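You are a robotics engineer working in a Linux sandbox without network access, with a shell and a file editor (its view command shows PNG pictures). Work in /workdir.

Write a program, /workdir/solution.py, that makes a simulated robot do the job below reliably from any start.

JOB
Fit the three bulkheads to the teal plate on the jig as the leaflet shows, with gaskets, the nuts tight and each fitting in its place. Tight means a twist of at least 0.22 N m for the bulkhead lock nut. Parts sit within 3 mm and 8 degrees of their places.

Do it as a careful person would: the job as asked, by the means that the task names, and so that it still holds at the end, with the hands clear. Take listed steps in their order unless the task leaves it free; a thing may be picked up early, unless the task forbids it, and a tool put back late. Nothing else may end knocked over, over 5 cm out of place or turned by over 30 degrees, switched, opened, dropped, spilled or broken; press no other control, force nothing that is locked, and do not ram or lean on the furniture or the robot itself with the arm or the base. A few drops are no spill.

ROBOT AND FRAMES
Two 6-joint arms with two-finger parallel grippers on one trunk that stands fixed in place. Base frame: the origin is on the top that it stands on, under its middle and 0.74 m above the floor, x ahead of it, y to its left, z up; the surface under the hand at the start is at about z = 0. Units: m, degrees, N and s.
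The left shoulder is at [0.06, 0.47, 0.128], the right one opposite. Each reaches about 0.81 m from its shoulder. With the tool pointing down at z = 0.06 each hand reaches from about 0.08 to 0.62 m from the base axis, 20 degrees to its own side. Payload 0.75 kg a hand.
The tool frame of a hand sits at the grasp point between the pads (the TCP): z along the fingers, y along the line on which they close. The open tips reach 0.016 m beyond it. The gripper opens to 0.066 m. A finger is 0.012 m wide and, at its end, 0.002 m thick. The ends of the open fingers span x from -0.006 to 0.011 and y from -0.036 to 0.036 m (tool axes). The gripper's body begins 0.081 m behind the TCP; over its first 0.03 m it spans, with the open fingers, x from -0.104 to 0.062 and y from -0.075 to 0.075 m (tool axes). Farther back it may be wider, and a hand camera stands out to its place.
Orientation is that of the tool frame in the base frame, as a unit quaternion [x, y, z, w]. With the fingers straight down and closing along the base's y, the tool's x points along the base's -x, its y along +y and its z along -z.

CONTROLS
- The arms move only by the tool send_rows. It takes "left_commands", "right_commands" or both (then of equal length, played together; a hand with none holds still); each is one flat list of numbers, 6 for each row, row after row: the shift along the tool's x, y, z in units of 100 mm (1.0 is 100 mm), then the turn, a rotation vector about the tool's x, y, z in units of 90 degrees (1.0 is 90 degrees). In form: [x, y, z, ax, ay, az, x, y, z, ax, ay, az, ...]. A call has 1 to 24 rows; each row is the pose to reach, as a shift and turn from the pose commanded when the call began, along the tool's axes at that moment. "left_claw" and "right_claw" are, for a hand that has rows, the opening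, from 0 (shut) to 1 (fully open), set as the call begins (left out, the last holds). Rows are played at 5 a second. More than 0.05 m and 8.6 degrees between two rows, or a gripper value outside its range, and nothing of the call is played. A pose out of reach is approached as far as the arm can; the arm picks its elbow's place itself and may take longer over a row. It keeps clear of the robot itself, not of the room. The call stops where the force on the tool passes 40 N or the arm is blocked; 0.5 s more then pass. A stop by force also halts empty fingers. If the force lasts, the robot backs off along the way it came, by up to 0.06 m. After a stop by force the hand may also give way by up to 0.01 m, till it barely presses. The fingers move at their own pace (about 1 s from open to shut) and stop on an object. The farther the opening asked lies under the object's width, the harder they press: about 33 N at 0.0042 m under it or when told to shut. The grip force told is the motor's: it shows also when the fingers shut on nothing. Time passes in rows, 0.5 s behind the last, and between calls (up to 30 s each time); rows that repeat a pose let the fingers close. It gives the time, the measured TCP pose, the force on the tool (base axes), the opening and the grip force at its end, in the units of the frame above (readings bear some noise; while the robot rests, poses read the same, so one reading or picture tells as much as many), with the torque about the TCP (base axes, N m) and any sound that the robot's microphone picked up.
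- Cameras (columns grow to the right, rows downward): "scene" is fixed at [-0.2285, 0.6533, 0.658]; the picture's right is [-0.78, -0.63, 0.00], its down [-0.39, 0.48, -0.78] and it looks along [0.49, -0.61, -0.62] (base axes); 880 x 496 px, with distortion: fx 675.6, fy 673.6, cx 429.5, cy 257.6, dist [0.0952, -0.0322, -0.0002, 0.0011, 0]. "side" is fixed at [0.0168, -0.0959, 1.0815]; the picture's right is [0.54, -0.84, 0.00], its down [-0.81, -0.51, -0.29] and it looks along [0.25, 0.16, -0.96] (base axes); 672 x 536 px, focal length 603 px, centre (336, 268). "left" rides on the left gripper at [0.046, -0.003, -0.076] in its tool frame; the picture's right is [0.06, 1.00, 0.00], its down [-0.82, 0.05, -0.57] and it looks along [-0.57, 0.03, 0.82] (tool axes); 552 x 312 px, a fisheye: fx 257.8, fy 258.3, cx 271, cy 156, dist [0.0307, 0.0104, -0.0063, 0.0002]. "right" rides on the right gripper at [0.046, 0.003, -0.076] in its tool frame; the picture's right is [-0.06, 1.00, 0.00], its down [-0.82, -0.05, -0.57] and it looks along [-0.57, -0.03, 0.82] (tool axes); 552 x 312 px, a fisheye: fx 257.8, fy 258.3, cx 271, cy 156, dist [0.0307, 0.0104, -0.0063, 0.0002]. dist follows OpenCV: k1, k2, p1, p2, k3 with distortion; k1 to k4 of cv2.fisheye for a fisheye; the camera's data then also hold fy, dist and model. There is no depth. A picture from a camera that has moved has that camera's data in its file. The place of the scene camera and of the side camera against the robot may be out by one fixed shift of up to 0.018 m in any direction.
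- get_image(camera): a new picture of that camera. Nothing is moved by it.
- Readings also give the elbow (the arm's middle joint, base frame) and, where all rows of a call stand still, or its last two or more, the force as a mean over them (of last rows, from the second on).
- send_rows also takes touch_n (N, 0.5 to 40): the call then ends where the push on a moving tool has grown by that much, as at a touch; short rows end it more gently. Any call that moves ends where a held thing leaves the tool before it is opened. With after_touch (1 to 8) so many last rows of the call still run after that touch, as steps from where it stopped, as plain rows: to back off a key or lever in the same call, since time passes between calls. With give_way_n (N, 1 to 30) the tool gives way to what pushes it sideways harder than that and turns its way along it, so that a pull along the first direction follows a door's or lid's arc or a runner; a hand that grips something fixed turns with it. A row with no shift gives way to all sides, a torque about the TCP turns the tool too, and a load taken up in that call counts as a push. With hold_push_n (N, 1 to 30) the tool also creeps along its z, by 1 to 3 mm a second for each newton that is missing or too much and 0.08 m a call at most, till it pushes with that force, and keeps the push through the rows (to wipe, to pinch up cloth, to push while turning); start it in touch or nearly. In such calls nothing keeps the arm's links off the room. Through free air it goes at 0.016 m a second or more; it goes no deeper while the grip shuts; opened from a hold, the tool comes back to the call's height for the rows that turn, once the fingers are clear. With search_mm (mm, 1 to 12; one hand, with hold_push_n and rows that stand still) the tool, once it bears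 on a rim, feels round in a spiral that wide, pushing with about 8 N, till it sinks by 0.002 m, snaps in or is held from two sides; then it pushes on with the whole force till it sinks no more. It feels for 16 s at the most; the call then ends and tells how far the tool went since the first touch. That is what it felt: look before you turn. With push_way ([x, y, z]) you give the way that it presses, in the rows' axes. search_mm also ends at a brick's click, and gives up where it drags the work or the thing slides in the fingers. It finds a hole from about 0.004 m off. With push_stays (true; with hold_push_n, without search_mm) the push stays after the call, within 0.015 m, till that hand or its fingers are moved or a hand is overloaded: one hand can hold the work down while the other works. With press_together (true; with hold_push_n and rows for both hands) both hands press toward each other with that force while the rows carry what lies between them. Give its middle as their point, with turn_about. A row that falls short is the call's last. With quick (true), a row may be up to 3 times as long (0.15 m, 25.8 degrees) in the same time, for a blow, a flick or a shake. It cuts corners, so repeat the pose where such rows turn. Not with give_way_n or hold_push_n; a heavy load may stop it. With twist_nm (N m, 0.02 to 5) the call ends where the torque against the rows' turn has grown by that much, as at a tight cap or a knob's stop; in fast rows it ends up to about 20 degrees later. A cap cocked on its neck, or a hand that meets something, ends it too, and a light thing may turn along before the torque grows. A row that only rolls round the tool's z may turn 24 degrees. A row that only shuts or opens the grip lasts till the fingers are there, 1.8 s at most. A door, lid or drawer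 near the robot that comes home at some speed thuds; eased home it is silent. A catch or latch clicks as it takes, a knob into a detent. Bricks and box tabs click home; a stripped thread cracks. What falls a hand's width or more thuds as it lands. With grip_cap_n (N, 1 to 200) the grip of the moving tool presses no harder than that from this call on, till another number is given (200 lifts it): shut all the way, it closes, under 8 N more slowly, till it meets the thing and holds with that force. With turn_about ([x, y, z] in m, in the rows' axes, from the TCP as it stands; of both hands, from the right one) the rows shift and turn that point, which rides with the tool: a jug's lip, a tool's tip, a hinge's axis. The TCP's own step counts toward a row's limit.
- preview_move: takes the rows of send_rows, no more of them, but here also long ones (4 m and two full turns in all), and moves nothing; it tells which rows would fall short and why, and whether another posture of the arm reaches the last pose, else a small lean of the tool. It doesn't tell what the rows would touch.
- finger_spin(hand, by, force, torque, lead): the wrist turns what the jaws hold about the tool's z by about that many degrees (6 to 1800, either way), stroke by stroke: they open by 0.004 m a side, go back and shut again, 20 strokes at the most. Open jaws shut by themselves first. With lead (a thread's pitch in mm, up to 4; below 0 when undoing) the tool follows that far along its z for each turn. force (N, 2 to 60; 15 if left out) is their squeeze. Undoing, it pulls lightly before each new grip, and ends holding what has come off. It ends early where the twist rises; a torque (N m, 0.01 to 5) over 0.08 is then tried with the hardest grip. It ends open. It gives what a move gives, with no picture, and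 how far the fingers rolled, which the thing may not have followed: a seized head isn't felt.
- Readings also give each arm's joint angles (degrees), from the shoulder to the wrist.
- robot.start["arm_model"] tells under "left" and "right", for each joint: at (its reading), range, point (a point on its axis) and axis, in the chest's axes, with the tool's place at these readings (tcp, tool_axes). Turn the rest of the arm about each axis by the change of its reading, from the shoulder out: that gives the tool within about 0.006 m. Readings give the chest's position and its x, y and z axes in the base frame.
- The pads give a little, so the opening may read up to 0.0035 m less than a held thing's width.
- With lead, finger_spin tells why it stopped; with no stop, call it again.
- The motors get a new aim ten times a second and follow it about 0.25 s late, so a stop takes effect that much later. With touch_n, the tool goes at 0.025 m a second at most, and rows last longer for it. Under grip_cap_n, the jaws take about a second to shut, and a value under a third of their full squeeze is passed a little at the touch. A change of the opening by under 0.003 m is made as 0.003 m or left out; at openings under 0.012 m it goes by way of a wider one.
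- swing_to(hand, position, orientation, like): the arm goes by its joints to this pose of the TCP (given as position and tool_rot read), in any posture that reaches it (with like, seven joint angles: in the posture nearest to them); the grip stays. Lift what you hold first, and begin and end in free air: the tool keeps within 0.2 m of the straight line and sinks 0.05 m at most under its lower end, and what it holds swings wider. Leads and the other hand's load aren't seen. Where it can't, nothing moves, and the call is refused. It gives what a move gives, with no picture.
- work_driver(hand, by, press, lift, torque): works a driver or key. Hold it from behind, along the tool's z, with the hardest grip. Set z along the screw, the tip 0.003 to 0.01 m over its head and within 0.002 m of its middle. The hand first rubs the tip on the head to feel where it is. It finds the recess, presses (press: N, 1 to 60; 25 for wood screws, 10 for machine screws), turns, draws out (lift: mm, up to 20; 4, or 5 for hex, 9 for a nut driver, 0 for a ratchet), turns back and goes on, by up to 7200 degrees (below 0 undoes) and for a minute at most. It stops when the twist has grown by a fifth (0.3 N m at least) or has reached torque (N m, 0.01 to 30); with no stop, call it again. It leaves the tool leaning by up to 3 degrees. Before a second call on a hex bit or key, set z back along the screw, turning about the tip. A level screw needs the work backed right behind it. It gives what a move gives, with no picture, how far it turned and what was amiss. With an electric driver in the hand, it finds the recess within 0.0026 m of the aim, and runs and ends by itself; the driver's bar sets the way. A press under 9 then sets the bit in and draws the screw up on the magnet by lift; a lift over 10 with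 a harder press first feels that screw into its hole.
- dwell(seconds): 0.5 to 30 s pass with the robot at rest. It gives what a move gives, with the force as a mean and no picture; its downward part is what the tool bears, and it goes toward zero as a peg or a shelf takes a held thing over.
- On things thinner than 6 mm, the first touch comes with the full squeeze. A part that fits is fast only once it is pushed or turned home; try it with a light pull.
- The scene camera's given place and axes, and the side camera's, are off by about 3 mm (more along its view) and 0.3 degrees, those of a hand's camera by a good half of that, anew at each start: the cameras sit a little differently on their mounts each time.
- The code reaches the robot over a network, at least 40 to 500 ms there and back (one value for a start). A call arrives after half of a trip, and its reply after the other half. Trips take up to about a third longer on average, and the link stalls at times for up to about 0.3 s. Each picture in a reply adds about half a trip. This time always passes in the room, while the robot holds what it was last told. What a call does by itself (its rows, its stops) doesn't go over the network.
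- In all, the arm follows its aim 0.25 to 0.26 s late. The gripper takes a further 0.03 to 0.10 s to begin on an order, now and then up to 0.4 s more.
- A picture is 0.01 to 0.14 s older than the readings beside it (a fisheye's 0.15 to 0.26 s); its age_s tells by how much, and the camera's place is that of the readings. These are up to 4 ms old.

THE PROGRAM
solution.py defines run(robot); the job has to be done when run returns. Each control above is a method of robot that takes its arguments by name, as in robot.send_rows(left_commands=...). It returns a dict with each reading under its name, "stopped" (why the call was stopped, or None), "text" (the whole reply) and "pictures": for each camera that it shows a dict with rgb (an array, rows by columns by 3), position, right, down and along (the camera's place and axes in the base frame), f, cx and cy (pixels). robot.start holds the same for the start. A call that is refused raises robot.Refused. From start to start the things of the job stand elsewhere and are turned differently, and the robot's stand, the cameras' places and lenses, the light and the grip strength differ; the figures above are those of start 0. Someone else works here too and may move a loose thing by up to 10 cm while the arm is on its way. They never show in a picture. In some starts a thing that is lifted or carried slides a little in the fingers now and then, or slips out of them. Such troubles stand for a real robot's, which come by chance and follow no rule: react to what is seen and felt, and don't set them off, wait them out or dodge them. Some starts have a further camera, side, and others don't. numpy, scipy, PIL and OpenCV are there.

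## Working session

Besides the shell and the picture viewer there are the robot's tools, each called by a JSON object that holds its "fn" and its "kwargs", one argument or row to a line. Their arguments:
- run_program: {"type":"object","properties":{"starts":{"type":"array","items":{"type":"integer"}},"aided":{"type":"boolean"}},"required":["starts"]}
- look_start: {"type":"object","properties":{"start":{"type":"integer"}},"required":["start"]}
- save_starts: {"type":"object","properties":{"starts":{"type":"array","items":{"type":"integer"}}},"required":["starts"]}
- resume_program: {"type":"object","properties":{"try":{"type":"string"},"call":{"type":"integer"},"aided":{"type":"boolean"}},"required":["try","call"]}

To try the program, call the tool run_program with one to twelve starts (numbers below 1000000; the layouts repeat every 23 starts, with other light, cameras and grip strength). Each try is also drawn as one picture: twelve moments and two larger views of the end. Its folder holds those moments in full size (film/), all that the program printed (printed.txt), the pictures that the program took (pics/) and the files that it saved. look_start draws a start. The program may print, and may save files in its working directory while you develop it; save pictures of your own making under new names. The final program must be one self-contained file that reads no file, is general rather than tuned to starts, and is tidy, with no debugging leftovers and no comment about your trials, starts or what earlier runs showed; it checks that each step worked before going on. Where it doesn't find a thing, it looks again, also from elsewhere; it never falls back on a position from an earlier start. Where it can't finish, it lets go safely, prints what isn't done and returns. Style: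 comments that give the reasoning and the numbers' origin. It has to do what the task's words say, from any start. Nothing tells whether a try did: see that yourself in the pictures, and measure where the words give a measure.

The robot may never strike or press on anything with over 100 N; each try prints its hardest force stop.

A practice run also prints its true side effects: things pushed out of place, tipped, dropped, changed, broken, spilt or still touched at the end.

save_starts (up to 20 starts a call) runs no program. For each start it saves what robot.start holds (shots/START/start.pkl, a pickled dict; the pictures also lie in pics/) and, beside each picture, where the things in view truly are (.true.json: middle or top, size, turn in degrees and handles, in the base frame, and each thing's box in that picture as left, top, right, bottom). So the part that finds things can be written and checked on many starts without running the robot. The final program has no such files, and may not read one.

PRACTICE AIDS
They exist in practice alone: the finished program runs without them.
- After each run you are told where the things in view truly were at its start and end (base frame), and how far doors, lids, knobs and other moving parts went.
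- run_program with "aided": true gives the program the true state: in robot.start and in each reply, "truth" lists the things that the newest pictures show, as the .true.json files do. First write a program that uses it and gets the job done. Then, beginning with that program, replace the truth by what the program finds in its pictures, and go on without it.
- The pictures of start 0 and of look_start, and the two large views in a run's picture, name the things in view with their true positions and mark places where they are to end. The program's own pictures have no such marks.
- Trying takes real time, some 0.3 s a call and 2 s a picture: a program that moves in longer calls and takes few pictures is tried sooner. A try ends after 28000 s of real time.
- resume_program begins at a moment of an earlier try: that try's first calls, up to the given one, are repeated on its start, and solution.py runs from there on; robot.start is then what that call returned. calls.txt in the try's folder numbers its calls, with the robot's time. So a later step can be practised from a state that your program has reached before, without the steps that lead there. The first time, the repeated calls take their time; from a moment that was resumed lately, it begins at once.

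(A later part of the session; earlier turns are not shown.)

View /workdir/v/a.png

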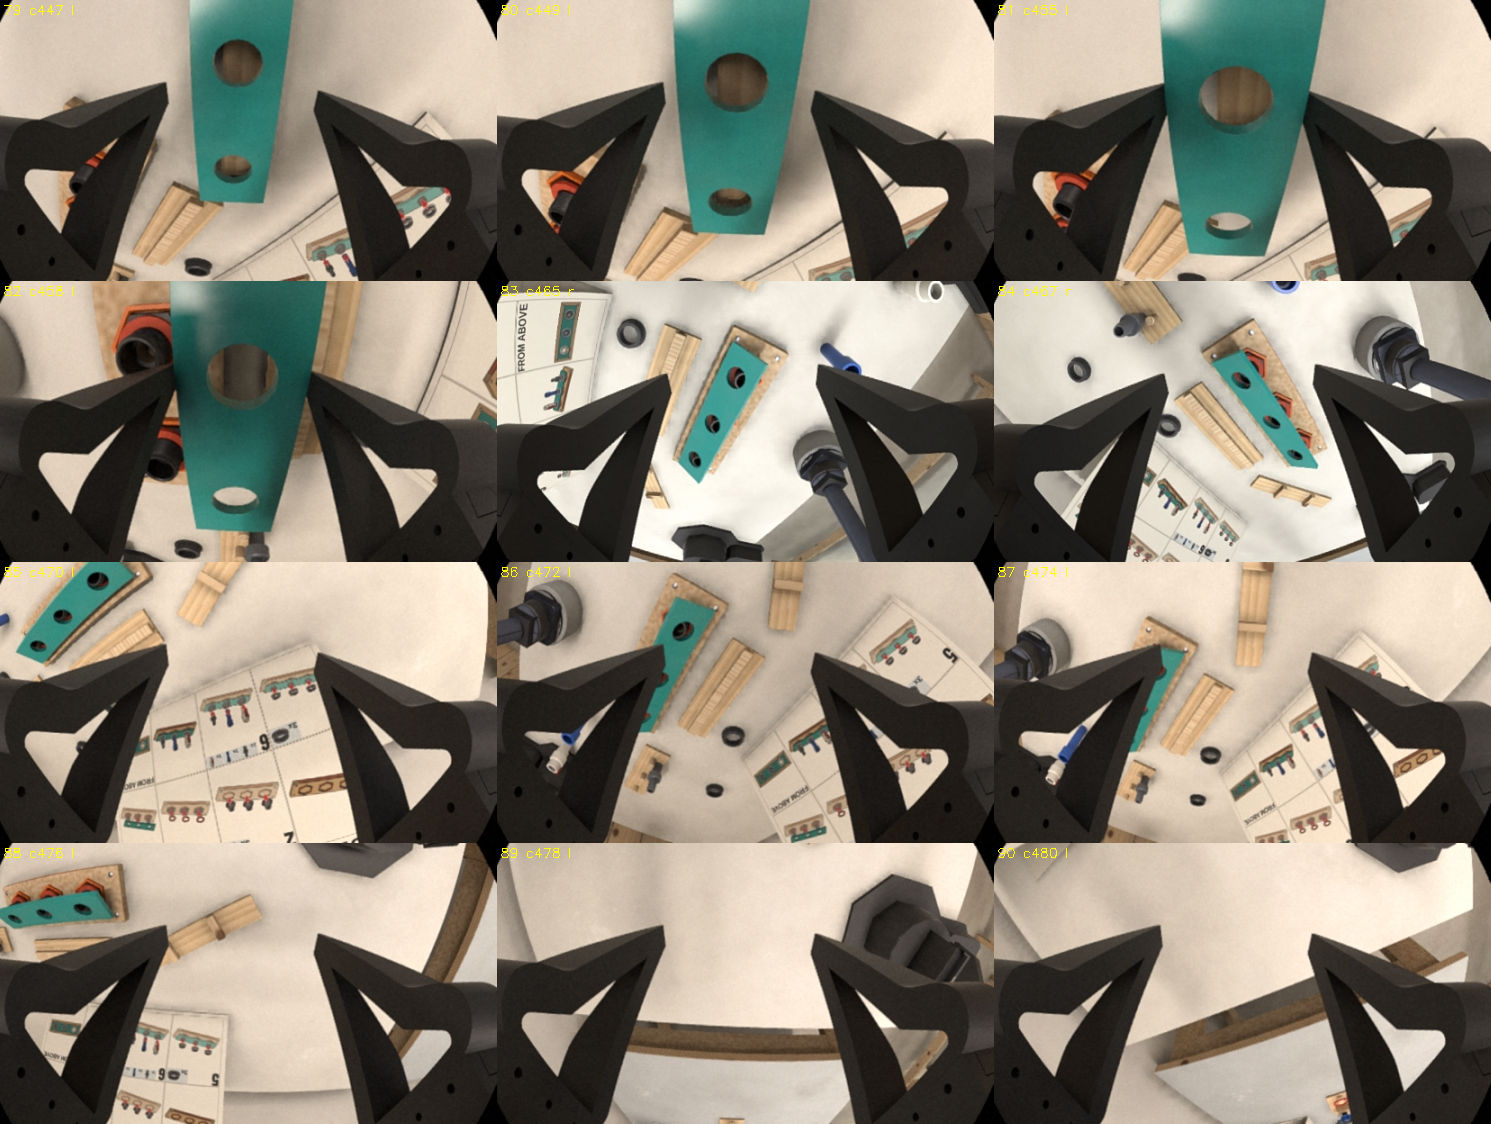

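```bash
cd /workdir && cat src/d_scene.py
```

```text
# ---------------------------------------------------------------- what lies where

COUNT = dict(bulkhead=3, gasket=3, plate=1, nut=3, barb=1, pipe=1, valve=1)
FITTINGS = ("valve", "pipe", "barb")  # from left to right, as the leaflet shows them from above
WARM, DARK = ("red", "orange"), ("black", "grey")
# Blobs of these colours hint at these kinds, if their area (square mm) is plausible.
HINTS = {("teal",): dict(plate=(5000, 22000)), ("blue",): dict(pipe=(250, 4000)),
         WARM: dict(gasket=(200, 1600), valve=(25, 900)), ("white",): dict(valve=(150, 4000)),
         DARK: dict(bulkhead=(700, 5000), nut=(400, 5000), barb=(200, 5000))}
# What a colour may pass for in gloss or shadow.
ALIKE = dict(black=DARK + ("shade",), grey=DARK + ("shade",), blue=DARK + ("blue",), red=WARM, teal=("teal",),
             bore=DARK + ("blue",), white=("white", "table", "shade"), shade=DARK + ("white", "table", "shade"))
# Heights (mm) of what a thing may lie on: its rest or board, or the table.
LEVELS = dict(gasket=(17, 0), plate=(20, 0))
# Headings to try for a standing part; round ones need one.
HEADINGS = dict(bulkhead=(0, 20, 40), plate=range(0, 180, 6), valve=range(0, 360, 30))
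# Other ways to rest, as the axis' angle from upright and a spin about the axis. They follow from
# the shapes: two rims touch the table, or the valve's handle does, alone or with the body or the foot.
TOPPLED = dict(pipe=((86.6, 0),), barb=((90, 0), (80, 0), (101, 0)), valve=((90, 67), (90, -67), (90, 0), (54, 0)),
               bulkhead=((108, 0), (180, 0), (180, 30)), nut=((105, 0), (180, 0)),
               gasket=((20, 0), (45, 0), (70, 0)))  # a gasket may lean on anything
# The leaflet's ink, by which its stand is found. It is 0.42 m wide, 0.265 m high and leans back by 0.16 m.
INK = np.array([[" .:#".index(mark) for mark in row] for row in (
    " :....:........:::...       ",
    " .     :.   :::   .:.:    . ",
    "       .    :::   ....   .. ",
    "                            ",
    " ####:: ..: .  : .   .###:. ",
    "     .  .::::..::#:: .::##: ",
    "                            ",
    "      ..     .       ...... ",
    " .   .#:.                   ",
    "               . .          ",
    "  :  .  ..: . .###:: ###### ",
    " :##:#. ::#.:  .::##.:::::: ",
    "          ..:               ",
    "                            ")], np.float32)
PLAY = np.array([0.4 * MM, 0.4 * MM, 0.3 * MM, 0.3 * DEG, 0.3 * DEG, 1.5 * DEG])  # of a part in its seat, one sigma
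TOP = np.mgrid[-0.12:0.62:0.006, -0.75:0.75:0.006, 0:1].reshape(3, -1).T  # a grid over the table


def upright(part):
    return part.T[2, 2] > np.cos(25 * DEG)


def looseness(part):
    """How far (one sigma) a part that lies about may be from where it is thought to be."""
    if abs(part.T[2, 2]) < 0.9:
        return np.array([20 * MM, 20 * MM, (5 if part.perched else 2) * MM, 4 * DEG, 4 * DEG, 20 * DEG])
    height = 5 if part.perched or part.kind in FITTINGS else 0.2  # fittings may stand on an 8 mm board
    tilt = 4 if part.perched else 0.2
    return np.array([20 * MM, 20 * MM, height * MM, tilt * DEG, tilt * DEG, (20 if part.kind in HEADINGS else 0.01) * DEG])


def toppled(kind):
    """The other ways to rest, at every heading."""
    return [pose(turn=heading * DEG * Z) @ pose(turn=tilt * DEG * Y) @ pose(turn=spin * DEG * Z)
            for tilt, spin in TOPPLED.get(kind, ()) for heading in range(0, 360 if tilt < 180 else 1, 20)]


def in_reach_zone(points):
    """The top in front of the robot, without the arms' and the trunk's feet."""
    x, y = points[..., 0], abs(points[..., 1])
    return (-0.12 < x) & (x < 0.62) & (y < 0.75) & (np.hypot(x - 0.06, y - 0.47) > 0.1) & (np.hypot(x, y) > 0.06)


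def colours_of(view, names):
    """The pixels whose nearest colour of the palette is one of these, with the table as white."""
    if view.colours is None:
        rows, columns = np.indices(view.free.shape)[:, ::4, ::4].reshape(2, -1)
        on_top = in_reach_zone(view.at_height(np.c_[columns, rows], 0)) & view.free[rows, columns]
        logs = view.logs[rows, columns][on_top if on_top.sum() > 50 else view.free[rows, columns]]
        table = np.median(logs[logs[:, 2] >= np.percentile(logs[:, 2], 60)], 0)
        logs = (view.logs - table + LOG_COLOUR[0]).astype(np.float32)
        off = logs[:, :, None] - LOG_COLOUR[:COLOUR["bore"]].astype(np.float32)
        view.colours = np.where(view.free, ((off ** 2).sum(3) - 2.5 * off.mean(3) ** 2).argmin(2), -1)
        # Gloss turns red to a pink that is nearer to wood, but has twice its step from green to red and none from blue.
        pink = (logs[..., 0] - logs[..., 1] > 0.42) & (logs[..., 1] - logs[..., 2] < 0.15)
        view.colours[pink & (view.colours == COLOUR["wood"])] = COLOUR["red"]
    return np.isin(view.colours, [COLOUR[name] for name in names]).astype(np.uint8)


def filled(view, part, others):
    """The share of the part's face that is in sight and has about its colour."""
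    left, top, width, height = cv2.boundingRect(hull(view, part.points()))
    step = int(np.sqrt(width * height) / 30) + 1
    pixels = np.mgrid[left:left + width:step, top:top + height:step].reshape(2, -1).T
    pixels = pixels[view.shows(pixels)]
    rays = view.rays(pixels)
    depth, colour, who = cast([part], view.eye, rays)
    clear, good = depth < cast(others, view.eye, rays)[0] + 5 * MM, np.zeros(len(pixels), bool)
    for name, alike in ALIKE.items():
        mask = colours_of(view, alike)
        if name == "red":  # blur takes a pixel off either side, which is half of a gasket's wall from afar
            mask = cv2.dilate(mask, np.ones((3, 3), np.uint8))
        good |= (colour == COLOUR[name]) & (mask[pixels[:, 1], pixels[:, 0]] > 0)
    return (good & clear).sum() / max((who == 0).sum(), 1)


def reds_at(view, points):
    """Whether the picture is red at each of those points that it shows."""
    pixels = view.project(points)
    column, row = pixels[view.shows(pixels)].round().astype(int).T
    return colours_of(view, WARM)[row, column] > 0


def handle_in_view(view, T):
    """For a valve at T, how many points along its handle show red. Others count little against it: they may be in shade."""
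    points = apply(T, np.linspace([29.7, 0, 33], [29.7, 0, 77], 23) * MM)
    in_sight = cast([Part("valve", T)], view.eye, unit(points - view.eye))[1] == COLOUR["red"]
    return (reds_at(view, points[in_sight]) - 0.2).sum()


def hull(view, points):
    return cv2.convexHull(view.project(points).round().astype(np.int32))


def find_leaflet(views):
    """Points all over the leaflet's face: slides its ink along each plane that it may stand in."""
    up, across = np.meshgrid(np.linspace(0.965, 0.035, len(INK)), np.arange(0.55, -0.55, -0.015), indexing="ij")
    strip, inks, best = np.stack([0.16 * up, across, 0.265 * up], -1), [], (0, np.zeros((0, 3)))
    for view in views:
        thin = cv2.morphologyEx(view.logs.mean(2), cv2.MORPH_BLACKHAT, np.ones((21, 21), np.uint8))
        inks.append(cv2.GaussianBlur(np.minimum(thin, 0.7) * view.free, (0, 0), 3).astype(np.float32))
    for x in np.arange(0.3, 0.62, 0.01):
        for heading in np.arange(-24, 25, 3) * DEG:
            points = apply(pose(x * X, heading * Z), strip)
            seen = sum(sample(ink, view.project(points)) for view, ink in zip(views, inks))
            scores = cv2.matchTemplate(seen, INK, cv2.TM_CCOEFF_NORMED)[0]
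            if scores.max() > best[0]:
                best = scores.max(), points[:, scores.argmax():scores.argmax() + INK.shape[1]].reshape(-1, 3)
    return best


class Scene:
    """Finds and follows the parts, and calibrates the arms on them as a Kalman filter would."""

    def __init__(self, robot, arms):
        self.robot, self.arms = robot, arms
        self.jig, self.loose, self.built, self.leaflet = None, [], [], np.zeros((0, 3))
        self.votes = np.zeros((3, len(TOP)))  # how often each spot was seen, as wood, and as bare table
        # The filter's state: the errors of both arms, then the pose of the jig.
        self.doubt = np.diag(np.r_[ARM_DOUBT, ARM_DOUBT, 0.05, 0.05, 1e-5, 1e-5, 1e-5, 0.2] ** 2)
        for arm in arms:
            picture = robot.start["pictures"][arm.name]
            arm.given_mount = arm.mount = inverse(arm.chain(arm.q)[0]) @ camera_pose(picture)
            arm.sight = View(picture, arm, arm.q, arm.mount)  # for working out what a pose would show
            self.find_mount(arm.sight)

    def over_jig(self, points, margin):
        return (abs(apply(inverse(self.jig.T), points)[..., :2]) < np.array([140, 45]) * MM + margin).all(-1)

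    def everything(self):
        return ([self.jig] if self.jig else []) + self.built + self.loose + [arm.held for arm in self.arms if arm.held]

    @staticmethod
    def find_mount(view):
        """The camera sits up to some millimetres off its given place; the open fingers tell by how much."""
        arm, shift = view.arm, np.zeros(3)
        if arm.mount is not arm.given_mount or view.gap < OPEN - 1 * MM:
            return
        for reach in (9, 6, 4, 2):
            edges = view.finger_edges()
            found = view.match(edges, reach)
            for _ in range(3):
                misfit, slope = view.misfit(found["own"], found)
                weighted = slope.T / (1 + (3 * misfit / reach) ** 2)
                shift += np.linalg.solve(weighted @ slope + np.eye(3) / 0.005 ** 2, weighted @ misfit)
                view.T = pose(shift) @ arm.given_mount
        if (abs(misfit) < 0.8).sum() > 0.7 * len(edges):
            arm.mount = view.T

    def photo(self, arm):
        picture = self.robot.get_image(camera=arm.name)["pictures"][arm.name]
        view = View(picture, arm, arm.unchain(camera_pose(picture) @ inverse(arm.given_mount)), arm.mount)
        self.find_mount(view)
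        self.place(view)
        return view

    def block(self, arm):
        return np.arange(len(ARM_DOUBT)) + self.arms.index(arm) * len(ARM_DOUBT)

    def place(self, view):
        """Gives the view its pose, and forgets the part of the arm's error that was another posture's."""
        arm, rest = view.arm, self.block(view.arm)[POSTURE_REST]
        arm.errors[POSTURE_REST] = self.doubt[rest] = self.doubt[:, rest] = 0
        self.doubt[rest, rest] = ARM_DOUBT[POSTURE_REST] ** 2
        view.T = arm.tool(view.q) @ arm.mount
        if arm.held:
            arm.held.T = arm.tool(view.q) @ arm.hold

    def influence(self, view):
        """How the twists of the camera and of the jig depend on the filter's state."""
        G, to_camera = np.zeros((12, len(self.doubt))), lever(view.T[:3, :3] @ -inverse(view.arm.mount)[:3, 3])
        G[:6, self.block(view.arm)], G[6:, -6:] = to_camera @ view.arm.sensitivity(view.q), np.eye(6)
        return G

    def keep(self, G, before, twists, after):
        """Hands what a fit found out about the camera and the jig on to the filter's state."""
        gain = self.doubt @ G.T @ np.linalg.inv(before)
        self.doubt -= gain @ (before - after) @ gain.T
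        self.doubt = (self.doubt + self.doubt.T) / 2
        for arm in self.arms:
            arm.errors += gain[self.block(arm)] @ twists

    def calibrate(self, view):
        """Learns from the jig and from what is built on it, if the view shows enough of them."""
        parts, camera, G = [self.jig] + self.built, view.T, self.influence(view)
        for part in self.built:
            part.T = self.jig.T @ part.seat
        before, poses = G @ self.doubt @ G.T, [part.T for part in parts]
        outlines = [view.outline(part, self.everything()) for part in parts]
        counts = [len(edges) for edges in outlines]
        if sum(counts) < 30:
            return
        # The built parts go with the jig, but for their play.
        tied = block_diag(np.eye(6), np.vstack([lever((part.T - self.jig.T)[:3, 3]) for part in parts]))
        doubt = tied @ before @ tied.T + np.diag(np.r_[np.zeros(12), np.tile(PLAY, len(self.built))] ** 2)
        spread = np.sqrt(np.trace(before[3:6, 3:6]) + np.trace(before[6:9, 6:9]) / norm(self.jig.centre() - view.eye) ** 2)
        shift, _ = view.best_shift(np.concatenate(outlines), np.clip(3 * spread * view.focal[0], 4, 30))
        twists, after = fit(view, parts, self.everything(), doubt, (6, 4, 2, 2), [shift] * len(parts))
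        note("jig score", np.average([part.score for part in parts], weights=counts), twists[:3] * 1e3)
        if np.average([part.score for part in parts], weights=counts) >= 0.4:
            self.keep(G, before, twists[:12], after[:12, :12])
        else:
            view.T = camera
            for part, T in zip(parts, poses):
                part.T = T

    def in_hand(self, view, fresh=False):
        """Measures how the held part sits in the fingers. Later views only count if it has clearly slid."""
        def measure(swivel, scale, reach):
            part.T, part.score = tool @ pose(TIPS, swivel * DEG * Y) @ pose(-TIPS) @ arm.hold, 0.0
            edges, slack = view.outline(part, others), lever((part.T - tool @ pose(TIPS))[:3, 3]) @ axes * sigmas * scale
            if len(edges) >= 12:
                fit(view, [part], others, block_diag(1e-12 * np.eye(6), slack @ slack.T), (5, 3, 2), [view.best_shift(edges, reach)[0]])
            return part.score * (part.score > 0.6 * part.fair), inverse(tool) @ part.T

        arm, part, others = view.arm, view.arm.held, self.everything()
        tool = view.T @ inverse(arm.mount)
        part.T, axes = tool @ arm.hold, block_diag(tool[:3, :3], tool[:3, :3])
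        # The pads set it sideways; it may slide between them and swivel about the fingertips.
        sigmas = np.array([0.8 * MM, 0.4 * MM, 0.8 * MM, 0.5 * DEG, 1 * DEG, (2 if part.kind in HEADINGS else 0.01) * DEG])
        as_was = view.rate(part, others)
        score, hold = max([(as_was, arm.hold)] + ([measure(0, 1, 6)] if fresh else []), key=lambda entry: entry[0])
        swivels = (0, -12, 12, -24, 24, -36, 36) if score < part.fair else (0,)
        slid = [measure(swivel, [4, 1, 4, 1, 4, 2], 15) for swivel in swivels]
        score, best = max([(score + 0.25, hold)] + slid, key=lambda entry: entry[0])
        note("hold" if best is hold else "SLID", as_was, score, twist_between(arm.hold, best) / np.repeat([MM, DEG], 3))
        arm.hold, part.T = best, tool @ best

    def learn(self, view, parts):
        """Fits the camera and the given loose parts together and keeps what that tells."""
        G = self.influence(view)[:6]
        before = G @ self.doubt @ G.T
        doubt = block_diag(before, *[np.diag(looseness(part) ** 2) for part in parts])
        twists, after = fit(view, parts, self.everything(), doubt, (3, 2))
        self.keep(G, before, twists[:6], after[:6, :6])

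    def trial(self, view, part, reach, doubt=None):
        """Moves one part to where the picture shows it, if that is within so many pixels, and scores it."""
        G, camera, others = self.influence(view)[:6], view.T, self.everything()
        edges, part.score = view.outline(part, others), 0.0
        if len(edges) >= 12:
            doubt = block_diag(G @ self.doubt @ G.T, np.diag((looseness(part) if doubt is None else doubt) ** 2))
            fit(view, [part], others, doubt, (5, 3, 2), [view.best_shift(edges, reach)[0]])
        view.T = camera
        return part.score

    def find_handle(self, view, part, doubt=None):
        """A standing valve's body fits the picture at any heading, so its handle is sought all round."""
        if part.kind == "valve" and upright(part):
            turns = np.arange(-180, 180, 3) * DEG
            reds = np.array([handle_in_view(view, part.T @ pose(turn=turn * Z)) for turn in turns])
            turn = np.angle(np.exp(1j * turns)[reds > 0.8 * reds.max()].sum())
            other = Part("valve", part.T @ pose(turn=turn * Z), part.perched)
            self.trial(view, other, 6, doubt)
            part.score, part.T = max(((each.score * (handle_in_view(view, each.T) >= 0), each.T) for each in (part, other)),
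                                     key=lambda entry: entry[0])

    def blobs(self, view, colours):
        """Middle (pixels) and area (square mm) of the patches of these colours that nothing known explains."""
        mask, known = colours_of(view, colours), np.zeros(view.free.shape, np.uint8)
        rows, columns = np.nonzero(cv2.dilate(mask, np.ones((7, 7), np.uint8)))
        _, colour, who = cast(self.everything(), view.eye, view.rays(np.c_[columns, rows]))
        known[rows, columns] = (who >= 0) & np.isin(colour, [COLOUR[name] for name in colours + ("shade",)])
        mask[cv2.dilate(known, np.ones((7, 7), np.uint8)) > 0] = 0
        _, _, stats, middles = cv2.connectedComponentsWithStats(mask)
        for pixels, middle in zip(stats[1:, cv2.CC_STAT_AREA], middles[1:]):
            spot = view.at_height(middle, 0.015)[0]
            distance = norm(spot - view.eye)
            printed = len(self.leaflet) and cv2.pointPolygonTest(hull(view, self.leaflet), tuple(middle), False) > 0
            # A tall fitting's top may show in front of the robot's feet; dark patches there are the robot itself.
            on_top = in_reach_zone(spot) or colours != DARK and in_reach_zone(view.at_height(middle, 0.08)[0])
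            if pixels >= 10 and on_top and distance < 0.55 and not printed:
                yield middle, pixels * (distance / view.focal[0] / MM) ** 2

    def guesses(self, view, kind, colours, middle, fallen):
        """The part in each of its resting poses, with its coloured piece at the blob's middle.

        A fallen one may have toppled, and may have landed on the work or on a board."""
        rests, levels = [pose(turn=heading * DEG * Z) for heading in HEADINGS.get(kind, (0,))], LEVELS.get(kind, (0,))
        if fallen:
            rests += toppled(kind)
            spot = view.at_height(middle, 0.03)[0]
            if self.over_jig(spot, 20 * MM):
                levels += (19, 28, 38, 50)
            elif norm((self.boards() - spot)[:, :2]).min(initial=FAR) < 25 * MM:
                levels += (8, 16)
        coloured = np.vstack([solid.points for solid in SHAPES[kind] if solid.colour in [COLOUR[name] for name in colours]])
        anchors = [(coloured.min(0) + coloured.max(0)) / 2] + [90 * MM * Z] * (kind == "pipe")  # its shaft may pass for black
        for rest, level, anchor in product(rests, levels, anchors):
            part = Part(kind, rest, level not in LEVELS.get(kind, (0,)) or kind == "gasket" and rest[2, 2] < 0.99)
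            part.T = raised(rest, level * MM - part.points()[:, 2].min())
            anchor = apply(part.T, anchor)
            part.T = pose(view.at_height(middle, anchor[2])[0] - anchor) @ part.T
            yield part

    def best_of(self, view, guesses, share=0.8):
        """The guess that fits the picture best, of those with such a share of them in sight."""
        ranked = []
        for part in guesses:
            if view.shows(view.project(part.points())).mean() > share:
                edges = view.outline(part)
                if len(edges) >= 20:
                    ranked.append((view.best_shift(edges, view.pixels(part, 12 * MM))[1], part))
        ranked = [part for rating, part in sorted(ranked, key=lambda entry: -entry[0]) if rating > 0.3]
        best = [part for kind in SHAPES for part in [part for part in ranked if part.kind == kind][:2]]
        return max(best, key=lambda part: self.trial(view, part, view.pixels(part, 12 * MM)), default=None)

    def find_jig(self, view):
        """Any ring of the pockets' size may be any of the three; the jig lies about across the robot."""
        rings = [view.at_height(middle, 24 * MM)[0] * [1, 1, 0] for middle, area in self.blobs(view, WARM) if 150 < area < 2000]
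        jig = self.best_of(view, (Part("jig", pose(ring, heading * DEG * Z) @ pose(x * MM * X))
                                  for ring in rings for x in STATIONS for heading in range(-114, -65, 6)), 0.7)
        self.jig = jig if jig and jig.score > 0.6 else None

    def in_sight(self, view, part):
        return (norm(part.centre() - view.eye) < 0.5 and view.shows(view.project(part.points())).mean() > 0.8
                and len(view.outline(part, self.everything())) > 0.8 * len(view.outline(part)))

    def missing(self):
        kinds = [part.kind for part in self.everything()]
        return [kind for kind, count in COUNT.items() if kinds.count(kind) < count]

    def notice(self, views):
        """Takes in what pictures show of the loose parts: standing ones first, fallen ones if any are missing."""
        self.confirm(views)
        for fallen in (False, True):
            sought = self.missing() if fallen else COUNT
            for view in views:
                self.place(view)
                for colours, kinds in HINTS.items():
                    for middle, area in list(self.blobs(view, colours)):
                        fitting = [kind for kind, (least, most) in kinds.items() if kind in sought and least < area < most]
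                        part = self.best_of(view, (guess for kind in fitting for guess in self.guesses(view, kind, colours, middle, fallen)))
                        if part and part.score > part.fair and filled(view, part, self.everything()) > 0.65:
                            self.add(part.seen_in(view))
            self.confirm(views)

    def recognise(self, view, part):
        """A list of the part as this view shows it, or an empty one. From afar nut and bulkhead look alike."""
        guesses = [Part(part.kind, part.T, part.perched)]
        if part.kind in ("nut", "bulkhead") and upright(part):
            guesses += [Part(kind, part.T @ pose(turn=heading * DEG * Z), part.perched)
                        for kind, heading in (("nut", 0), ("bulkhead", 20), ("bulkhead", 40))]
        elif part.kind == "gasket" and (part.perched or not upright(part)):
            guesses += [Part("gasket", pose(part.T[:3, 3]) @ rest, True) for rest in toppled("gasket")]
        elif part.kind in LEVELS and not part.perched:  # a single far picture hardly tells its rest from the table
            guesses = [Part(part.kind, raised(part.T, level * MM - part.T[2, 3])) for level in LEVELS[part.kind]]
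        elif part.kind in FITTINGS and upright(part) and not part.perched:  # on the table or on its 8 mm board
            guesses = [Part(part.kind, raised(part.T, np.clip(part.T[2, 3], 0, 8 * MM) - part.T[2, 3]))]
        elif part.kind in FITTINGS and not upright(part):  # end for end, about its middle or its thickest part
            guesses += [Part(part.kind, part.T @ pose((part.height + more * MM) * Z, np.pi * X), part.perched) for more in (0, 20)]
        again = self.best_of(view, guesses, 0.5)
        if again:
            self.find_handle(view, again)
        return [again.seen_in(view)] if again and again.score > 0.6 * again.fair and filled(view, again, []) > 0.5 else []

    def confirm(self, views):
        """Keeps each loose part that most of the views with it in sight bear out, as the best of them shows it."""
        for part in list(self.loose):
            found, expected = [], []
            for view in views:
                self.place(view)
                if self.in_sight(view, part):
                    expected.append(view)
            self.loose.remove(part)
            for view in expected:
                self.place(view)
                found += self.recognise(view, part)
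            if 2 * len(found) > len(expected) or not expected:
                self.add(max(found or [part], key=Part.worth))

    def add(self, part):
        """Of two parts on one spot only the better seen one is real."""
        rivals = [other for other in self.loose if norm((other.centre() - part.centre())[:2]) < 35 * MM]
        if all(other.worth() < part.worth() for other in rivals):
            self.loose = [other for other in self.loose if other not in rivals] + [part]

    def at_seat(self, view, kind, seat):
        """The part as the view shows it, in its seat or hung up at some height over it."""
        tries = [Part(kind, raised(self.jig.T @ seat, lift * MM), True) for lift in (0, 6, 12, 18, 24)]
        for k, part in enumerate(tries):
            doubt = np.array([MM, MM, 2 * MM, DEG, DEG, 2 * DEG]) * ([2, 2, 1.5, 4, 4, 2] if k else 1)
            self.trial(view, part, 9 if k else 4, doubt)
            self.find_handle(view, part, doubt)
            if kind == "gasket" and k == 0:  # red on the orange ring makes hardly any edge, so colour has to tell
                stub = apply(self.jig.T @ seat, np.mgrid[-8:9:4, -8:9:4, 14:25:2].reshape(3, -1).T * MM)
                part.score = (part.score + 0.2) * (reds_at(view, stub).sum() < 2)  # none of it hangs on the stub
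            part.score *= filled(view, part, self.everything()) > 0.6
        if kind == "gasket":  # or it hangs askew on the stub's rim
            tries += self.recognise(view, Part(kind, raised(self.jig.T @ seat, 18 * MM), True))
        note("at seat", np.array([part.score for part in tries] + [0.0]) * 10)
        # The tries that are hung up have more freedom to fit, so they have to be clearly better.
        return max(tries, key=lambda part: part.score + 0.2 * (part is tries[0])).seen_in(view)

    def boards(self, rim=20 * MM):
        """Points on the wooden boards, taken to be so high at the rim; along the middle may be 28 mm pegs."""
        seen, wood, _ = self.votes
        boards = (wood > 0.5 * seen) & (seen > 0) & ~self.over_jig(TOP, 10 * MM)
        inland = cKDTree(TOP[~boards]).query(TOP[boards])[0]
        return TOP[boards] + np.where(inland > 15 * MM, 28 * MM, rim)[:, None] * Z

    def vote(self, view):
        pixels = view.project(TOP + 8 * MM * Z)
        seen = np.nonzero(view.shows(pixels) & (norm(TOP - view.eye) < 0.5))[0]
        column, row = pixels[seen].round().astype(int).T
        self.votes[:, seen] += [np.ones(len(seen)), colours_of(view, ["wood"])[row, column],
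                                colours_of(view, ["table", "white", "shade"])[row, column]]
```

```bash
cd /workdir && cat src/x_dev.py; cat raw.py; sed -n 80,260p src/e_plan.py; cat mk.sh; grep -n "def reply\|def absorb" -A22 src/a_arm.py | head -70
```

```text
# ================================================================ development hooks
import pickle, traceback, gzip
np.set_printoptions(precision=1, suppress=True, linewidth=200)
DEV = dict(log=[], views=[], job=None, quiet=True)
def heading_of(T): return f"h{np.arctan2(T[0,1]*-1,T[1,1])/DEG:.0f}/l{np.arccos(np.clip(-T[2,2],-1,1))/DEG:.0f}"
def fmt(a):
    if isinstance(a,(float,np.floating)): return f"{a:.2f}"
    if isinstance(a,(np.ndarray,list)):
        a=np.asarray(a,float); return '['+' '.join(f"{x:.3f}" if len(a)==3 and abs(a).max()<.7 and abs(a).max()>.05 and abs(a[2])<.2 else f"{x:.1f}" for x in a)+']'
    return str(a)
def note(*a):
    line=f"#{len(DEV['log'])+DEV.get('base',0)} p{len(DEV['views'])-1} "+' '.join(fmt(x) for x in a)
    open('notes.txt','a').write(line+'\n')
    if not DEV['quiet']: print(line)
class Recorder:
    def __init__(s, robot): s.robot=robot; s.start=robot.start; s.Refused=robot.Refused
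    def __getattr__(s, name):
        def call(**k):
            try: r=getattr(s.robot,name)(**k)
            except s.robot.Refused as e:
                DEV['log'].append((name,k,str(e))); raise
            DEV['log'].append((name,k,{**r,'pictures':{h:{a:b for a,b in p.items() if a!='rgb'} for h,p in r.get('pictures',{}).items()}}))
            if r.get('stopped'): note('STOP',name,r['stopped'])
            return r
        return call
import types
def flush():
    v=DEV.pop('last',None)
    if v: DEV['views'][-1].snap=(v.T.copy(),[(p.kind,p.T.copy(),p.score) for p in DEV['job'].scene.everything()])
_photo=Scene.photo
def photo(self, arm):
    flush();v=_photo(self,arm); DEV['last']=v; DEV['views'].append(types.SimpleNamespace(call=len(DEV['log']),arm=arm,q=v.q,gap=v.gap)); return v
Scene.photo=photo
_play=Arm.play
def play(self,*a,**k): flush(); return _play(self,*a,**k)
Arm.play=play
def dump(robot):
    flush()
    pickle.dump((robot.start,DEV['log'],[(v.call,v.arm.name,v.q,v.gap,getattr(v,'snap',None),v.arm.mount) for v in DEV['views']]),open('log.pkl','wb'))
ARM_STATE=('errors','extra_lag','q','gap','aim','aim_known','mount','given_mount','hold','grip_gap')
def checkpoint(job,label):
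    P=lambda p:p and {k:v for k,v in vars(p).items() if k in('kind','T','score','distance','seat','perched','tight')}
    S=job.scene
    st=dict(arms=[{**{k:getattr(a,k) for k in ARM_STATE},'held':P(a.held),'parked':a in job.parked} for a in job.arms],jig=P(S.jig),loose=[P(p) for p in S.loose],built=[P(p) for p in S.built],
            leaflet=S.leaflet,votes=S.votes.astype(np.uint8),doubt=S.doubt,ridge=job.planner.ridge,label=label,pictures={h:p for h,p in job.robot.start['pictures'].items() if h in('left','right')})
    pickle.dump(st,open(f'ck{len(DEV["log"])+DEV.get("base",0)}.pkl','wb'))
_fit_part=Job.fit_part
def fit_part(self,*a):
    checkpoint(self,a);note('==',*a);return _fit_part(self,*a)
Job.fit_part=fit_part
CHECKPOINT=None
def dev_run(robot, body):
    robot=Recorder(robot)
    if CHECKPOINT:
        import base64
        st=pickle.loads(gzip.decompress(base64.b64decode(CHECKPOINT[1])));DEV['base']=CHECKPOINT[0]
        robot.start={**st['readings'],**robot.start,'pictures':st['pictures']}
    DEV['job']=job=Job(robot);DEV['label']=None
    if CHECKPOINT:
        def P(d):
            if d: p=Part(d['kind'],d['T']);vars(p).update(d);return p
        for a,d in zip(job.arms,st['arms']):
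            for k in ARM_STATE: setattr(a,k,d.get(k,0))
            a.held=P(d['held'])
            if d['parked']: job.parked.add(a)
        S=job.scene;S.jig=P(st['jig']);S.loose=[P(d) for d in st['loose']];S.built=[P(d) for d in st['built']]
        S.jig.solids=S.jig.solids+[Solid('black',18,18.1,hexagon(46,x)) for x in STATIONS[:min(3,len(S.built))]]
        S.leaflet,S.votes,S.doubt,job.planner.ridge,DEV['label']=st['leaflet'],st['votes'].astype(float),st['doubt'],st['ridge'],st['label']
    try: body(job)
    except Exception: print(traceback.format_exc()[-500:]);open('notes.txt','a').write(traceback.format_exc())
    checkpoint(job,None);dump(robot)
def tr(view,name='gasket',full=False):
    r=DEV['log'][view.call-1][2];c=view.arm.tool()[:3,3]
    t=[t for t in r.get('truth',[]) if NAMES.get(t['name'])==name]
    t=min(t,key=lambda t:norm(np.array(t['centre'])-c)) if t else None
    return t and (str(t) if full else f"{name} {t['centre']} tilt {t.get('tilt')} yaw {t.get('turn',t.get('yaw'))}")
NAMES={'bulkhead plate':'plate','small bulkhead':'bulkhead','bulkhead gasket':'gasket','drain valve':'valve','overflow pipe':'pipe','return barb':'barb','bulkhead lock nut':'nut'}
# raw.py RUN idx,idx [scale] [cols] : the program's pictures by their number in the notes
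import sys,glob,os,cv2,numpy as np
from mont import mont
def files(run): return sorted([f for f in glob.glob(run+'/pics/*.png') if not os.path.basename(f).startswith('000')],key=lambda f:int(os.path.basename(f).split('_')[0]))
if __name__=='__main__':
    F=files(glob.glob(f'runs/{sys.argv[1]}*')[0]);idx=[int(i) for i in sys.argv[2].split(',')]
    mont([(255*(cv2.imread(F[i])/255)**.7).astype(np.uint8) for i in idx],'v/a.png',int(sys.argv[4]) if sys.argv[4:] else 3,float(sys.argv[3]) if sys.argv[3:] else 1,[str(i) for i in idx])
    return [T @ pose(turn=turn * DEG * Z) for turn in range(0, 360, step)]


class Planner:
    """Chooses arms, grips, ways and places that keep the hand clear of everything."""

    def __init__(self, scene):
        self.scene, self.arms = scene, scene.arms
        self.ridge = 0.0  # heading of the ridge that the gaskets lie on
        self.barred = []  # tool poses to which the robot would not go

    def obstacles(self, but=(), rim=20 * MM):
        """Points on all that is known to stand about. The plate's rest is 20 mm high, the other boards 8."""
        parts = [part for part in [self.scene.jig] + self.scene.built + self.scene.loose if part and part not in but]
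        boards = [self.scene.boards(rim)] if rim and self.scene.jig else []
        return np.vstack([ROBOT, self.scene.leaflet] + [part.points() for part in parts] + boards)

    @staticmethod
    def rater(arm, gap, obstacles):
        """A function that rates tool poses: by their clearance, less a little for awkward postures."""
        boxes, known = hand_boxes(gap), {}
        body = np.array([[x, y, box_[1, 2]] for box_ in boxes[4:] for x in box_[:, 0] for y in (box_[1, 1], -box_[1, 1])])

        def rate(T):
            key = (T + 1e-7).round(4).tobytes()
            if key not in known:
                known[key] = -1
                if arm.reaches(T) and arm.reaches(raised(T, 0.045)) and apply(T, body)[:, 2].min() > 10 * MM:
                    q = arm.unchain(T)
                    room = min(clearance(T, boxes, obstacles), off_the_waist(arm, T), ROOMY)
                    awkward = (q[5] / (150 * DEG)) ** 2 + (q[3] / (60 * DEG)) ** 2 + 1.5 * (norm(arm.wrist(q)) / STEADY) ** 20
                    known[key] = room / ROOMY - 0.1 * awkward if room > 2 * MM else -1
            return known[key]
        return rate

    def pickups(self, arm, part, lean):
        """Rated grips by which the arm can take the part where it lies."""
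        on_board = part.kind in LEVELS and part.T[2, 3] > 10 * MM and not part.perched
        if part.kind == "gasket" and on_board:
            part.T = pose(part.T[:3, 3], self.ridge * Z)
        rim = None if on_board or part.perched else (20 if part.kind == "bulkhead" else 8) * MM
        rate, rated = self.rater(arm, opening(part), self.obstacles([part], rim)), []
        for grip in grips(part, lean):
            T = part.T @ grip
            across_ridge = part.kind != "gasket" or not on_board or abs(grip[1, 1]) > 0.999
            barred = any(norm(twist_between(T, other) / np.repeat([20 * MM, 25 * DEG], 3)) < 1 for other in self.barred)
            level = abs(T[2, 1]) < np.sin(12 * DEG)
            if part.kind == "gasket" and not level:  # the fingers may slope with it, if the lower one is off the table
                level = abs(T[2, 1]) < np.sin(35 * DEG) and apply(T, TIPS)[2] - abs(T[2, 1]) * opening(part) / 2 > 1 * MM
            if level and T[2, 2] < -np.cos(47 * DEG) and across_ridge and not barred and rate(T) > -1:
                rated.append((rate(T) - abs(lean) / 50, grip))
        return sorted(rated, key=lambda entry: -entry[0])

    @staticmethod
    def serves(arm, T):
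        """Whether the arm is to work on the jig at T: steadily, or for want of a nearer one."""
        return arm.reaches(T) and (norm(arm.wrist(arm.unchain(T))) < STEADY or arm.side * T[1, 3] > 0)

    def to_seat(self, arm, part, grips, seat):
        """The ways to set the part into its seat with these rated grips."""
        low = [self.scene.jig] + [other for other in self.scene.built if other.kind not in FITTINGS]
        rate, goals = self.rater(arm, opening(part), self.obstacles([part] + low, None)), turned(seat, HANDLING[part.kind].symmetry)
        return [Plan(rating + rate(goal @ grip), arm, grip, goal, True) for rating, grip in grips for goal in goals
                if -grip[2, 2] > np.cos((max(HANDLING[part.kind].leans) + 14) * DEG) and rate(goal @ grip) > -1
                and self.serves(arm, goal @ grip)]

    def spots(self, part):
        """Bare places on the table, the roomy ones between the arms first."""
        seen, _, bare = self.scene.votes
        obstacles = self.obstacles([part])
        blocked = np.vstack([obstacles[obstacles[:, 2] < 0.1], TOP[(bare < 0.3 * seen) | (seen == 0)]])[:, :2]
        spots = np.mgrid[0.06:0.42:0.015, -0.42:0.43:0.015, 0:1].reshape(3, -1).T
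        room = cKDTree(blocked).query(spots[:, :2])[0]
        if part.kind == "plate":  # it is put down across the robot, as it lay
            room = np.min([cKDTree(blocked).query(spots[:, :2] + [0, y])[0] for y in np.linspace(-0.1, 0.1, 7)], 0) - 5 * MM
        order = np.argsort(0.15 * abs(spots[:, 1]) - np.minimum(room, 0.06))
        return spots[order][room[order] > 33 * MM]

    def to_spot(self, arm, part, grips, seat=None):
        """The ways to stand the part on the first spot where the hand has room and an arm could take it on to the seat."""
        def takes_on(other, spot):
            handling = HANDLING[part.kind]
            start, end = (pointing_down(at + (handling.tips + 40) * MM * Z, -other.side * 80 * DEG, max(handling.leans) * DEG / 2)
                          for at in (spot, seat[:3, 3]))
            return other.reaches(raised(start, 0.04)) and self.serves(other, end)

        rate = self.rater(arm, opening(part), self.obstacles([part]))
        for spot in self.spots(part) if grips else ():
            if norm((spot - arm.shoulder)[:2]) < 0.75 and (seat is None or any(takes_on(other, spot) for other in self.arms)):
                goals = turned(pose(spot, 90 * DEG * Z), 180 if part.kind == "plate" else 30)
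                plans = [Plan(rating + rate(goal @ grip), arm, grip, goal, False)
                         for rating, grip in grips[:6] for goal in goals if rate(goal @ grip) > 0.3]
                if plans:
                    return plans
        return []

    def to_lie(self, arm, part, grips):
        """The ways to lay a toppled part down again so that the arm has room to stand it up."""
        obstacles = self.obstacles([part])
        rate = self.rater(arm, opening(part), obstacles)
        rest = pose(-np.r_[part.centre()[:2], part.points()[:, 2].min()]) @ part.T
        for spot in self.spots(part)[::7] if grips else ():
            plans = []
            for turn in range(0, 360, 30) if 0.2 < norm((spot - arm.shoulder)[:2]) < 0.5 else ():
                laid = Part(part.kind, pose(spot, turn * DEG * Z) @ rest)
                ways = [Plan(rating + rate(laid.T @ grip), arm, grip, laid.T, False) for rating, grip in grips if rate(laid.T @ grip) > 0.3]
                if ways and cKDTree(laid.points()[:, :2]).query(obstacles[:, :2])[0].min() > 25 * MM:
                    plans += ways * any(self.to_spot(arm, laid, self.pickups(arm, laid, lean)) for lean in RAISING[:2])
            if plans:
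                return plans
        return []

    def for_loose(self, part, seat):
        """The best plan to take a part to its seat; else to hand it over or stand it up on the table; else None."""
        plans = [plan for arm in self.arms for lean in (() if lying(part) else HANDLING[part.kind].leans)
                 for plan in self.to_seat(arm, part, self.pickups(arm, part, lean), seat)]
        for onward in (seat, None):
            for lean in RAISING if lying(part) else (0, 15, -15, 30, -30, -40):
                plans = plans or [plan for arm in self.arms for plan in self.to_spot(arm, part, self.pickups(arm, part, lean), onward)]
        for lean in (90, -90, 75, -75, 105, -105) if lying(part) else ():
            plans = plans or [plan for arm in self.arms for plan in self.to_lie(arm, part, self.pickups(arm, part, lean))]
        return max(plans, key=lambda plan: plan.rating, default=None)

    def for_held(self, arm, seat, to_seat):
        """The same for a part as it sits in the fingers. If nothing else has room, it goes back where it came from."""
        part, grips = arm.held, [(0, inverse(arm.hold))]
        plans = to_seat and self.to_seat(arm, part, grips, seat)
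        if arm.hold[2, 2] < -np.cos((max(RAISING) + 8) * DEG):
            plans = plans or self.to_spot(arm, part, grips, seat) or self.to_spot(arm, part, grips)
        plans = plans or self.to_lie(arm, part, grips)
        return max(plans, key=lambda plan: plan.rating, default=Plan(0, arm, inverse(arm.hold), part.origin, False))

    def for_shove(self, part):
        """An arm, and the poses between which its shut fingers push the part 60 mm toward more room; else None."""
        points, obstacles = part.points(), self.obstacles([part], 8 * MM)
        # The obstacles as walls down to the table, from a little under their tops: the part may rest on those.
        near = obstacles[norm((obstacles - part.centre())[:, :2]) < 0.17]
        walls = cKDTree(np.vstack([near - down * MM * Z for down in range(4, 150, 3)]))
        ways = [T[:3, 0] for T in turned(np.eye(4), 15)]
        rooms = np.array([[walls.query(points + far * MM * way, distance_upper_bound=0.05)[0].min() for far in (15, 30, 45, 60)]
                          for way in ways])
        ground = cKDTree(obstacles[:, :2])  # a hand needs room round the part at every height
        open_ends = rooms[:, -1].clip(max=0.05) + [ground.query((points + 60 * MM * way)[:, :2])[0].min() for way in ways]
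        raters = [(arm, self.rater(arm, 0, obstacles), self.rater(arm, 0, np.vstack([obstacles, points]))) for arm in self.arms]
        for way in (ways[k] for k in np.argsort(-open_ends) if rooms[k].min() > 2 * MM):
            shoves = []
            for height in np.interp([0.3, 0.5, 0.7], [0, 1], [points[:, 2].min(), points[:, 2].max()]):
                upper = points[points[:, 2] > height]
                behind = upper.mean(0) + (((upper - upper.mean(0)) @ way).min() - 16 * MM) * way
                for turn, lean in np.mgrid[0:360:30, 0:41:20].reshape(2, -1).T:
                    start = pointing_down(np.r_[behind[:2], height], turn * DEG, lean * DEG) @ pose(-TIPS)
                    path = [pose(far * MM * way) @ start for far in (12, 24, 48, 72)]
                    shoves += [(min(map(rate, path)) + rate_start(start) - lean / 100 - 10 * height, arm, start, path[-1])
                               for arm, rate, rate_start in raters if rate_start(start) > 0 and min(map(rate, path)) > 0]
            if shoves:
                return max(shoves, key=lambda entry: entry[0])[1:]
        return None

    def beside(self, arm, T):
        """T shifted 60 mm across the jig and lifted till the held plate is 15 mm over all that stands there, and that lift."""
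        sides = []
        for side in (0.06, -0.06):
            shifted = pose(side * self.scene.jig.T[:3, 1]) @ T
            near = apply(inverse(shifted @ arm.hold), self.obstacles())
            under = (abs(near[:, :2]) < np.array([145, 50]) * MM).all(1)  # the plate, and 20 mm round it
            lift = (near[under, 2] + 15 * MM).max(initial=0)
            sides.append((raised(shifted, lift), lift))
        return max(sides, key=lambda entry: (arm.reaches(entry[0]), -entry[1]))

    def way(self, arm, T):
        """The lowest route to T that keeps the hand and its load clear, or else the clearest."""
        # A tall fitting that stands loose may have been moved by 0.1 m since it was last seen.
        tall = [column(*part.T[:2, 3], 0.1, part.height)[::3] for part in self.scene.loose if part.kind in FITTINGS and upright(part)]
        boxes, obstacles, rated = hand_boxes(OPEN), np.vstack([self.obstacles()] + tall), []
        load = apply(arm.hold, arm.held.cloud) if arm.held else TIPS[None]
        if arm.held:
            boxes = np.r_[boxes, [[[load[:, 0].min(), 0, -0.2], [load[:, 0].max(), abs(load[:, 1]).max(), load[:, 2].max()]]]]
        for height in np.arange(0.08, 0.32, 0.03):
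            for reach in (0.6, 0.42, 0.33):
                route = arm.route(T, height, reach)
                room = min((min(clearance(T, boxes, obstacles), apply(T, load)[:, 2].min()) for T in map(arm.tool, route[1])), default=1)
cat src/[a-h]_*.py src/x_dev.py src/$1.py > solution.py
234:    def absorb(self, reply, aim_lost):
235-        """Takes a reply in. After a stop the robot aims at its readings, and sags into the dead band."""
236-        self.read(reply)
237-        if aim_lost:
238-            middle, half = self.dead_band(self.q)
239-            self.aim, self.aim_known = self.q + np.clip(0, middle - half, middle + half), False
240-
241-    def follow(self, path, push=0 * Z, **options):
242-        """Moves along joint angles, leading each joint by its friction and by what a push bends it.
243-
244-        The last row takes the lead back, or the joints would creep on."""
245-        aims, last, way = [], self.q, np.zeros(6)
246-        for q in path:
247-            way = np.where(abs(q - last) > 1e-5, np.sign(q - last), way)
248-            middle, half = self.dead_band(q)
249-            middle += push @ self.chain(q)[1][:3] / STIFFNESS
250-            aims.append(q + middle + way * (half + np.where(way > 0, self.extra_lag[1], self.extra_lag[0])))
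251-            last = q
252-        self.play(aims + [aims[-1], last + middle], **options)
253-
254-    @staticmethod
255-    def ease(length):
256-        """Fractions of a way that is so many rows long at full speed, with a soft start and end."""
```

```bash
cd /workdir && sed -n '452,466p' runs/058_start2050/calls.txt; cat t63.py; sed -n 1,40p src/a_arm.py | grep -n "start" ; grep -n "robot.start" src/*.py | grep -v "^src/x[0-9]"; cat mk.py; grep -n "def pointing_down" -A6 src/*.py
```

```text
452 868.2 s send_rows
453 870.2 s send_rows
454 872.5 s send_rows
455 872.8 s get_image
456 874.4 s send_rows
457 878.8 s send_rows
458 879.1 s get_image
459 881.9 s send_rows
460 882.9 s swing_to
461 887.1 s send_rows
462 891.2 s send_rows
463 895.0 s send_rows
464 898.6 s send_rows
465 899.0 s get_image
466 903.1 s send_rows
from off import *
for n in map(int,sys.argv[1:]):
    o=Off(f'0[34][90]_start{n}');o.begin();S=o.S;o.build(6)
    pl=[p for p in S.loose if p.kind=='plate']
    if not pl: continue
    seat=pose([0,0,30*MM]);plan=o.P.for_loose(pl[0],S.jig.T@seat);arm=plan.arm
    S.loose.remove(pl[0]);arm.held,arm.hold=pl[0],inverse(plan.grip)
    high=o.job.over(arm,inverse(S.jig.T)@plan.goal,75) if plan.seats else None
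    if high is not None:
        T,l=o.P.beside(arm,high);print(n,arm.name,((T-high)[:3,3]*1e3).round(),round(l*1e3),arm.reaches(T),flush=True)
src/a_arm.py:95:# Links and joint ranges as in robot.start["arm_model"], the ranges less a few degrees.
src/a_arm.py:121:        self.read(robot.start)
src/d_scene.py:147:            picture = robot.start["pictures"][arm.name]
src/x_dev.py:18:    def __init__(s, robot): s.robot=robot; s.start=robot.start; s.Refused=robot.Refused
src/x_dev.py:41:    pickle.dump((robot.start,DEV['log'],[(v.call,v.arm.name,v.q,v.gap,getattr(v,'snap',None),v.arm.mount) for v in DEV['views']]),open('log.pkl','wb'))
src/x_dev.py:47:            leaflet=S.leaflet,votes=S.votes.astype(np.uint8),doubt=S.doubt,ridge=job.planner.ridge,label=label,pictures={h:p for h,p in job.robot.start['pictures'].items() if h in('left','right')})
src/x_dev.py:59:        robot.start={**st['readings'],**robot.start,'pictures':st['pictures']}
# mk.py xN [RUN CALL] : builds solution.py, with the state saved at that call of that run
import sys,glob,pickle,gzip,base64
code=''.join(open(f).read() for f in sorted(glob.glob('src/[a-h]_*.py')))+open('src/x_dev.py').read()+open(f'src/{sys.argv[1]}.py').read()
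if sys.argv[2:]:
    run=glob.glob(f'runs/{sys.argv[2]}*')[0];st=pickle.load(open(f'{run}/ck{sys.argv[3]}.pkl','rb'))
    st['readings']={k:v for k,v in pickle.load(open(run+'/log.pkl','rb'))[0].items() if k.startswith(('left_','right_'))}
    code+=f"\nCHECKPOINT=({sys.argv[3]},{base64.b64encode(gzip.compress(pickle.dumps(st)))!r})\n";print(run,st['label'])
open('solution.py','w').write(code);compile(code,'s','exec')
src/a_arm.py:80:def pointing_down(at, heading=0.0, lean=0.0):
src/a_arm.py-81-    """Tool pose whose camera looks toward the heading; a lean tips the fingers that way too."""
src/a_arm.py-82-    return pose(at, heading * Z) @ pose(turn=(np.pi - lean) * Y)
src/a_arm.py-83-
src/a_arm.py-84-
src/a_arm.py-85-def norm(v):
src/a_arm.py-86-    return np.linalg.norm(v, axis=-1)
```

{"fn": "save_starts", "kwargs": {
  "starts": [2050]
}}

```text
shots/2050: start.pkl, pics/000_scene.true.json, pics/000_right.true.json, pics/000_left.true.json, pics/000_side.true.json
```

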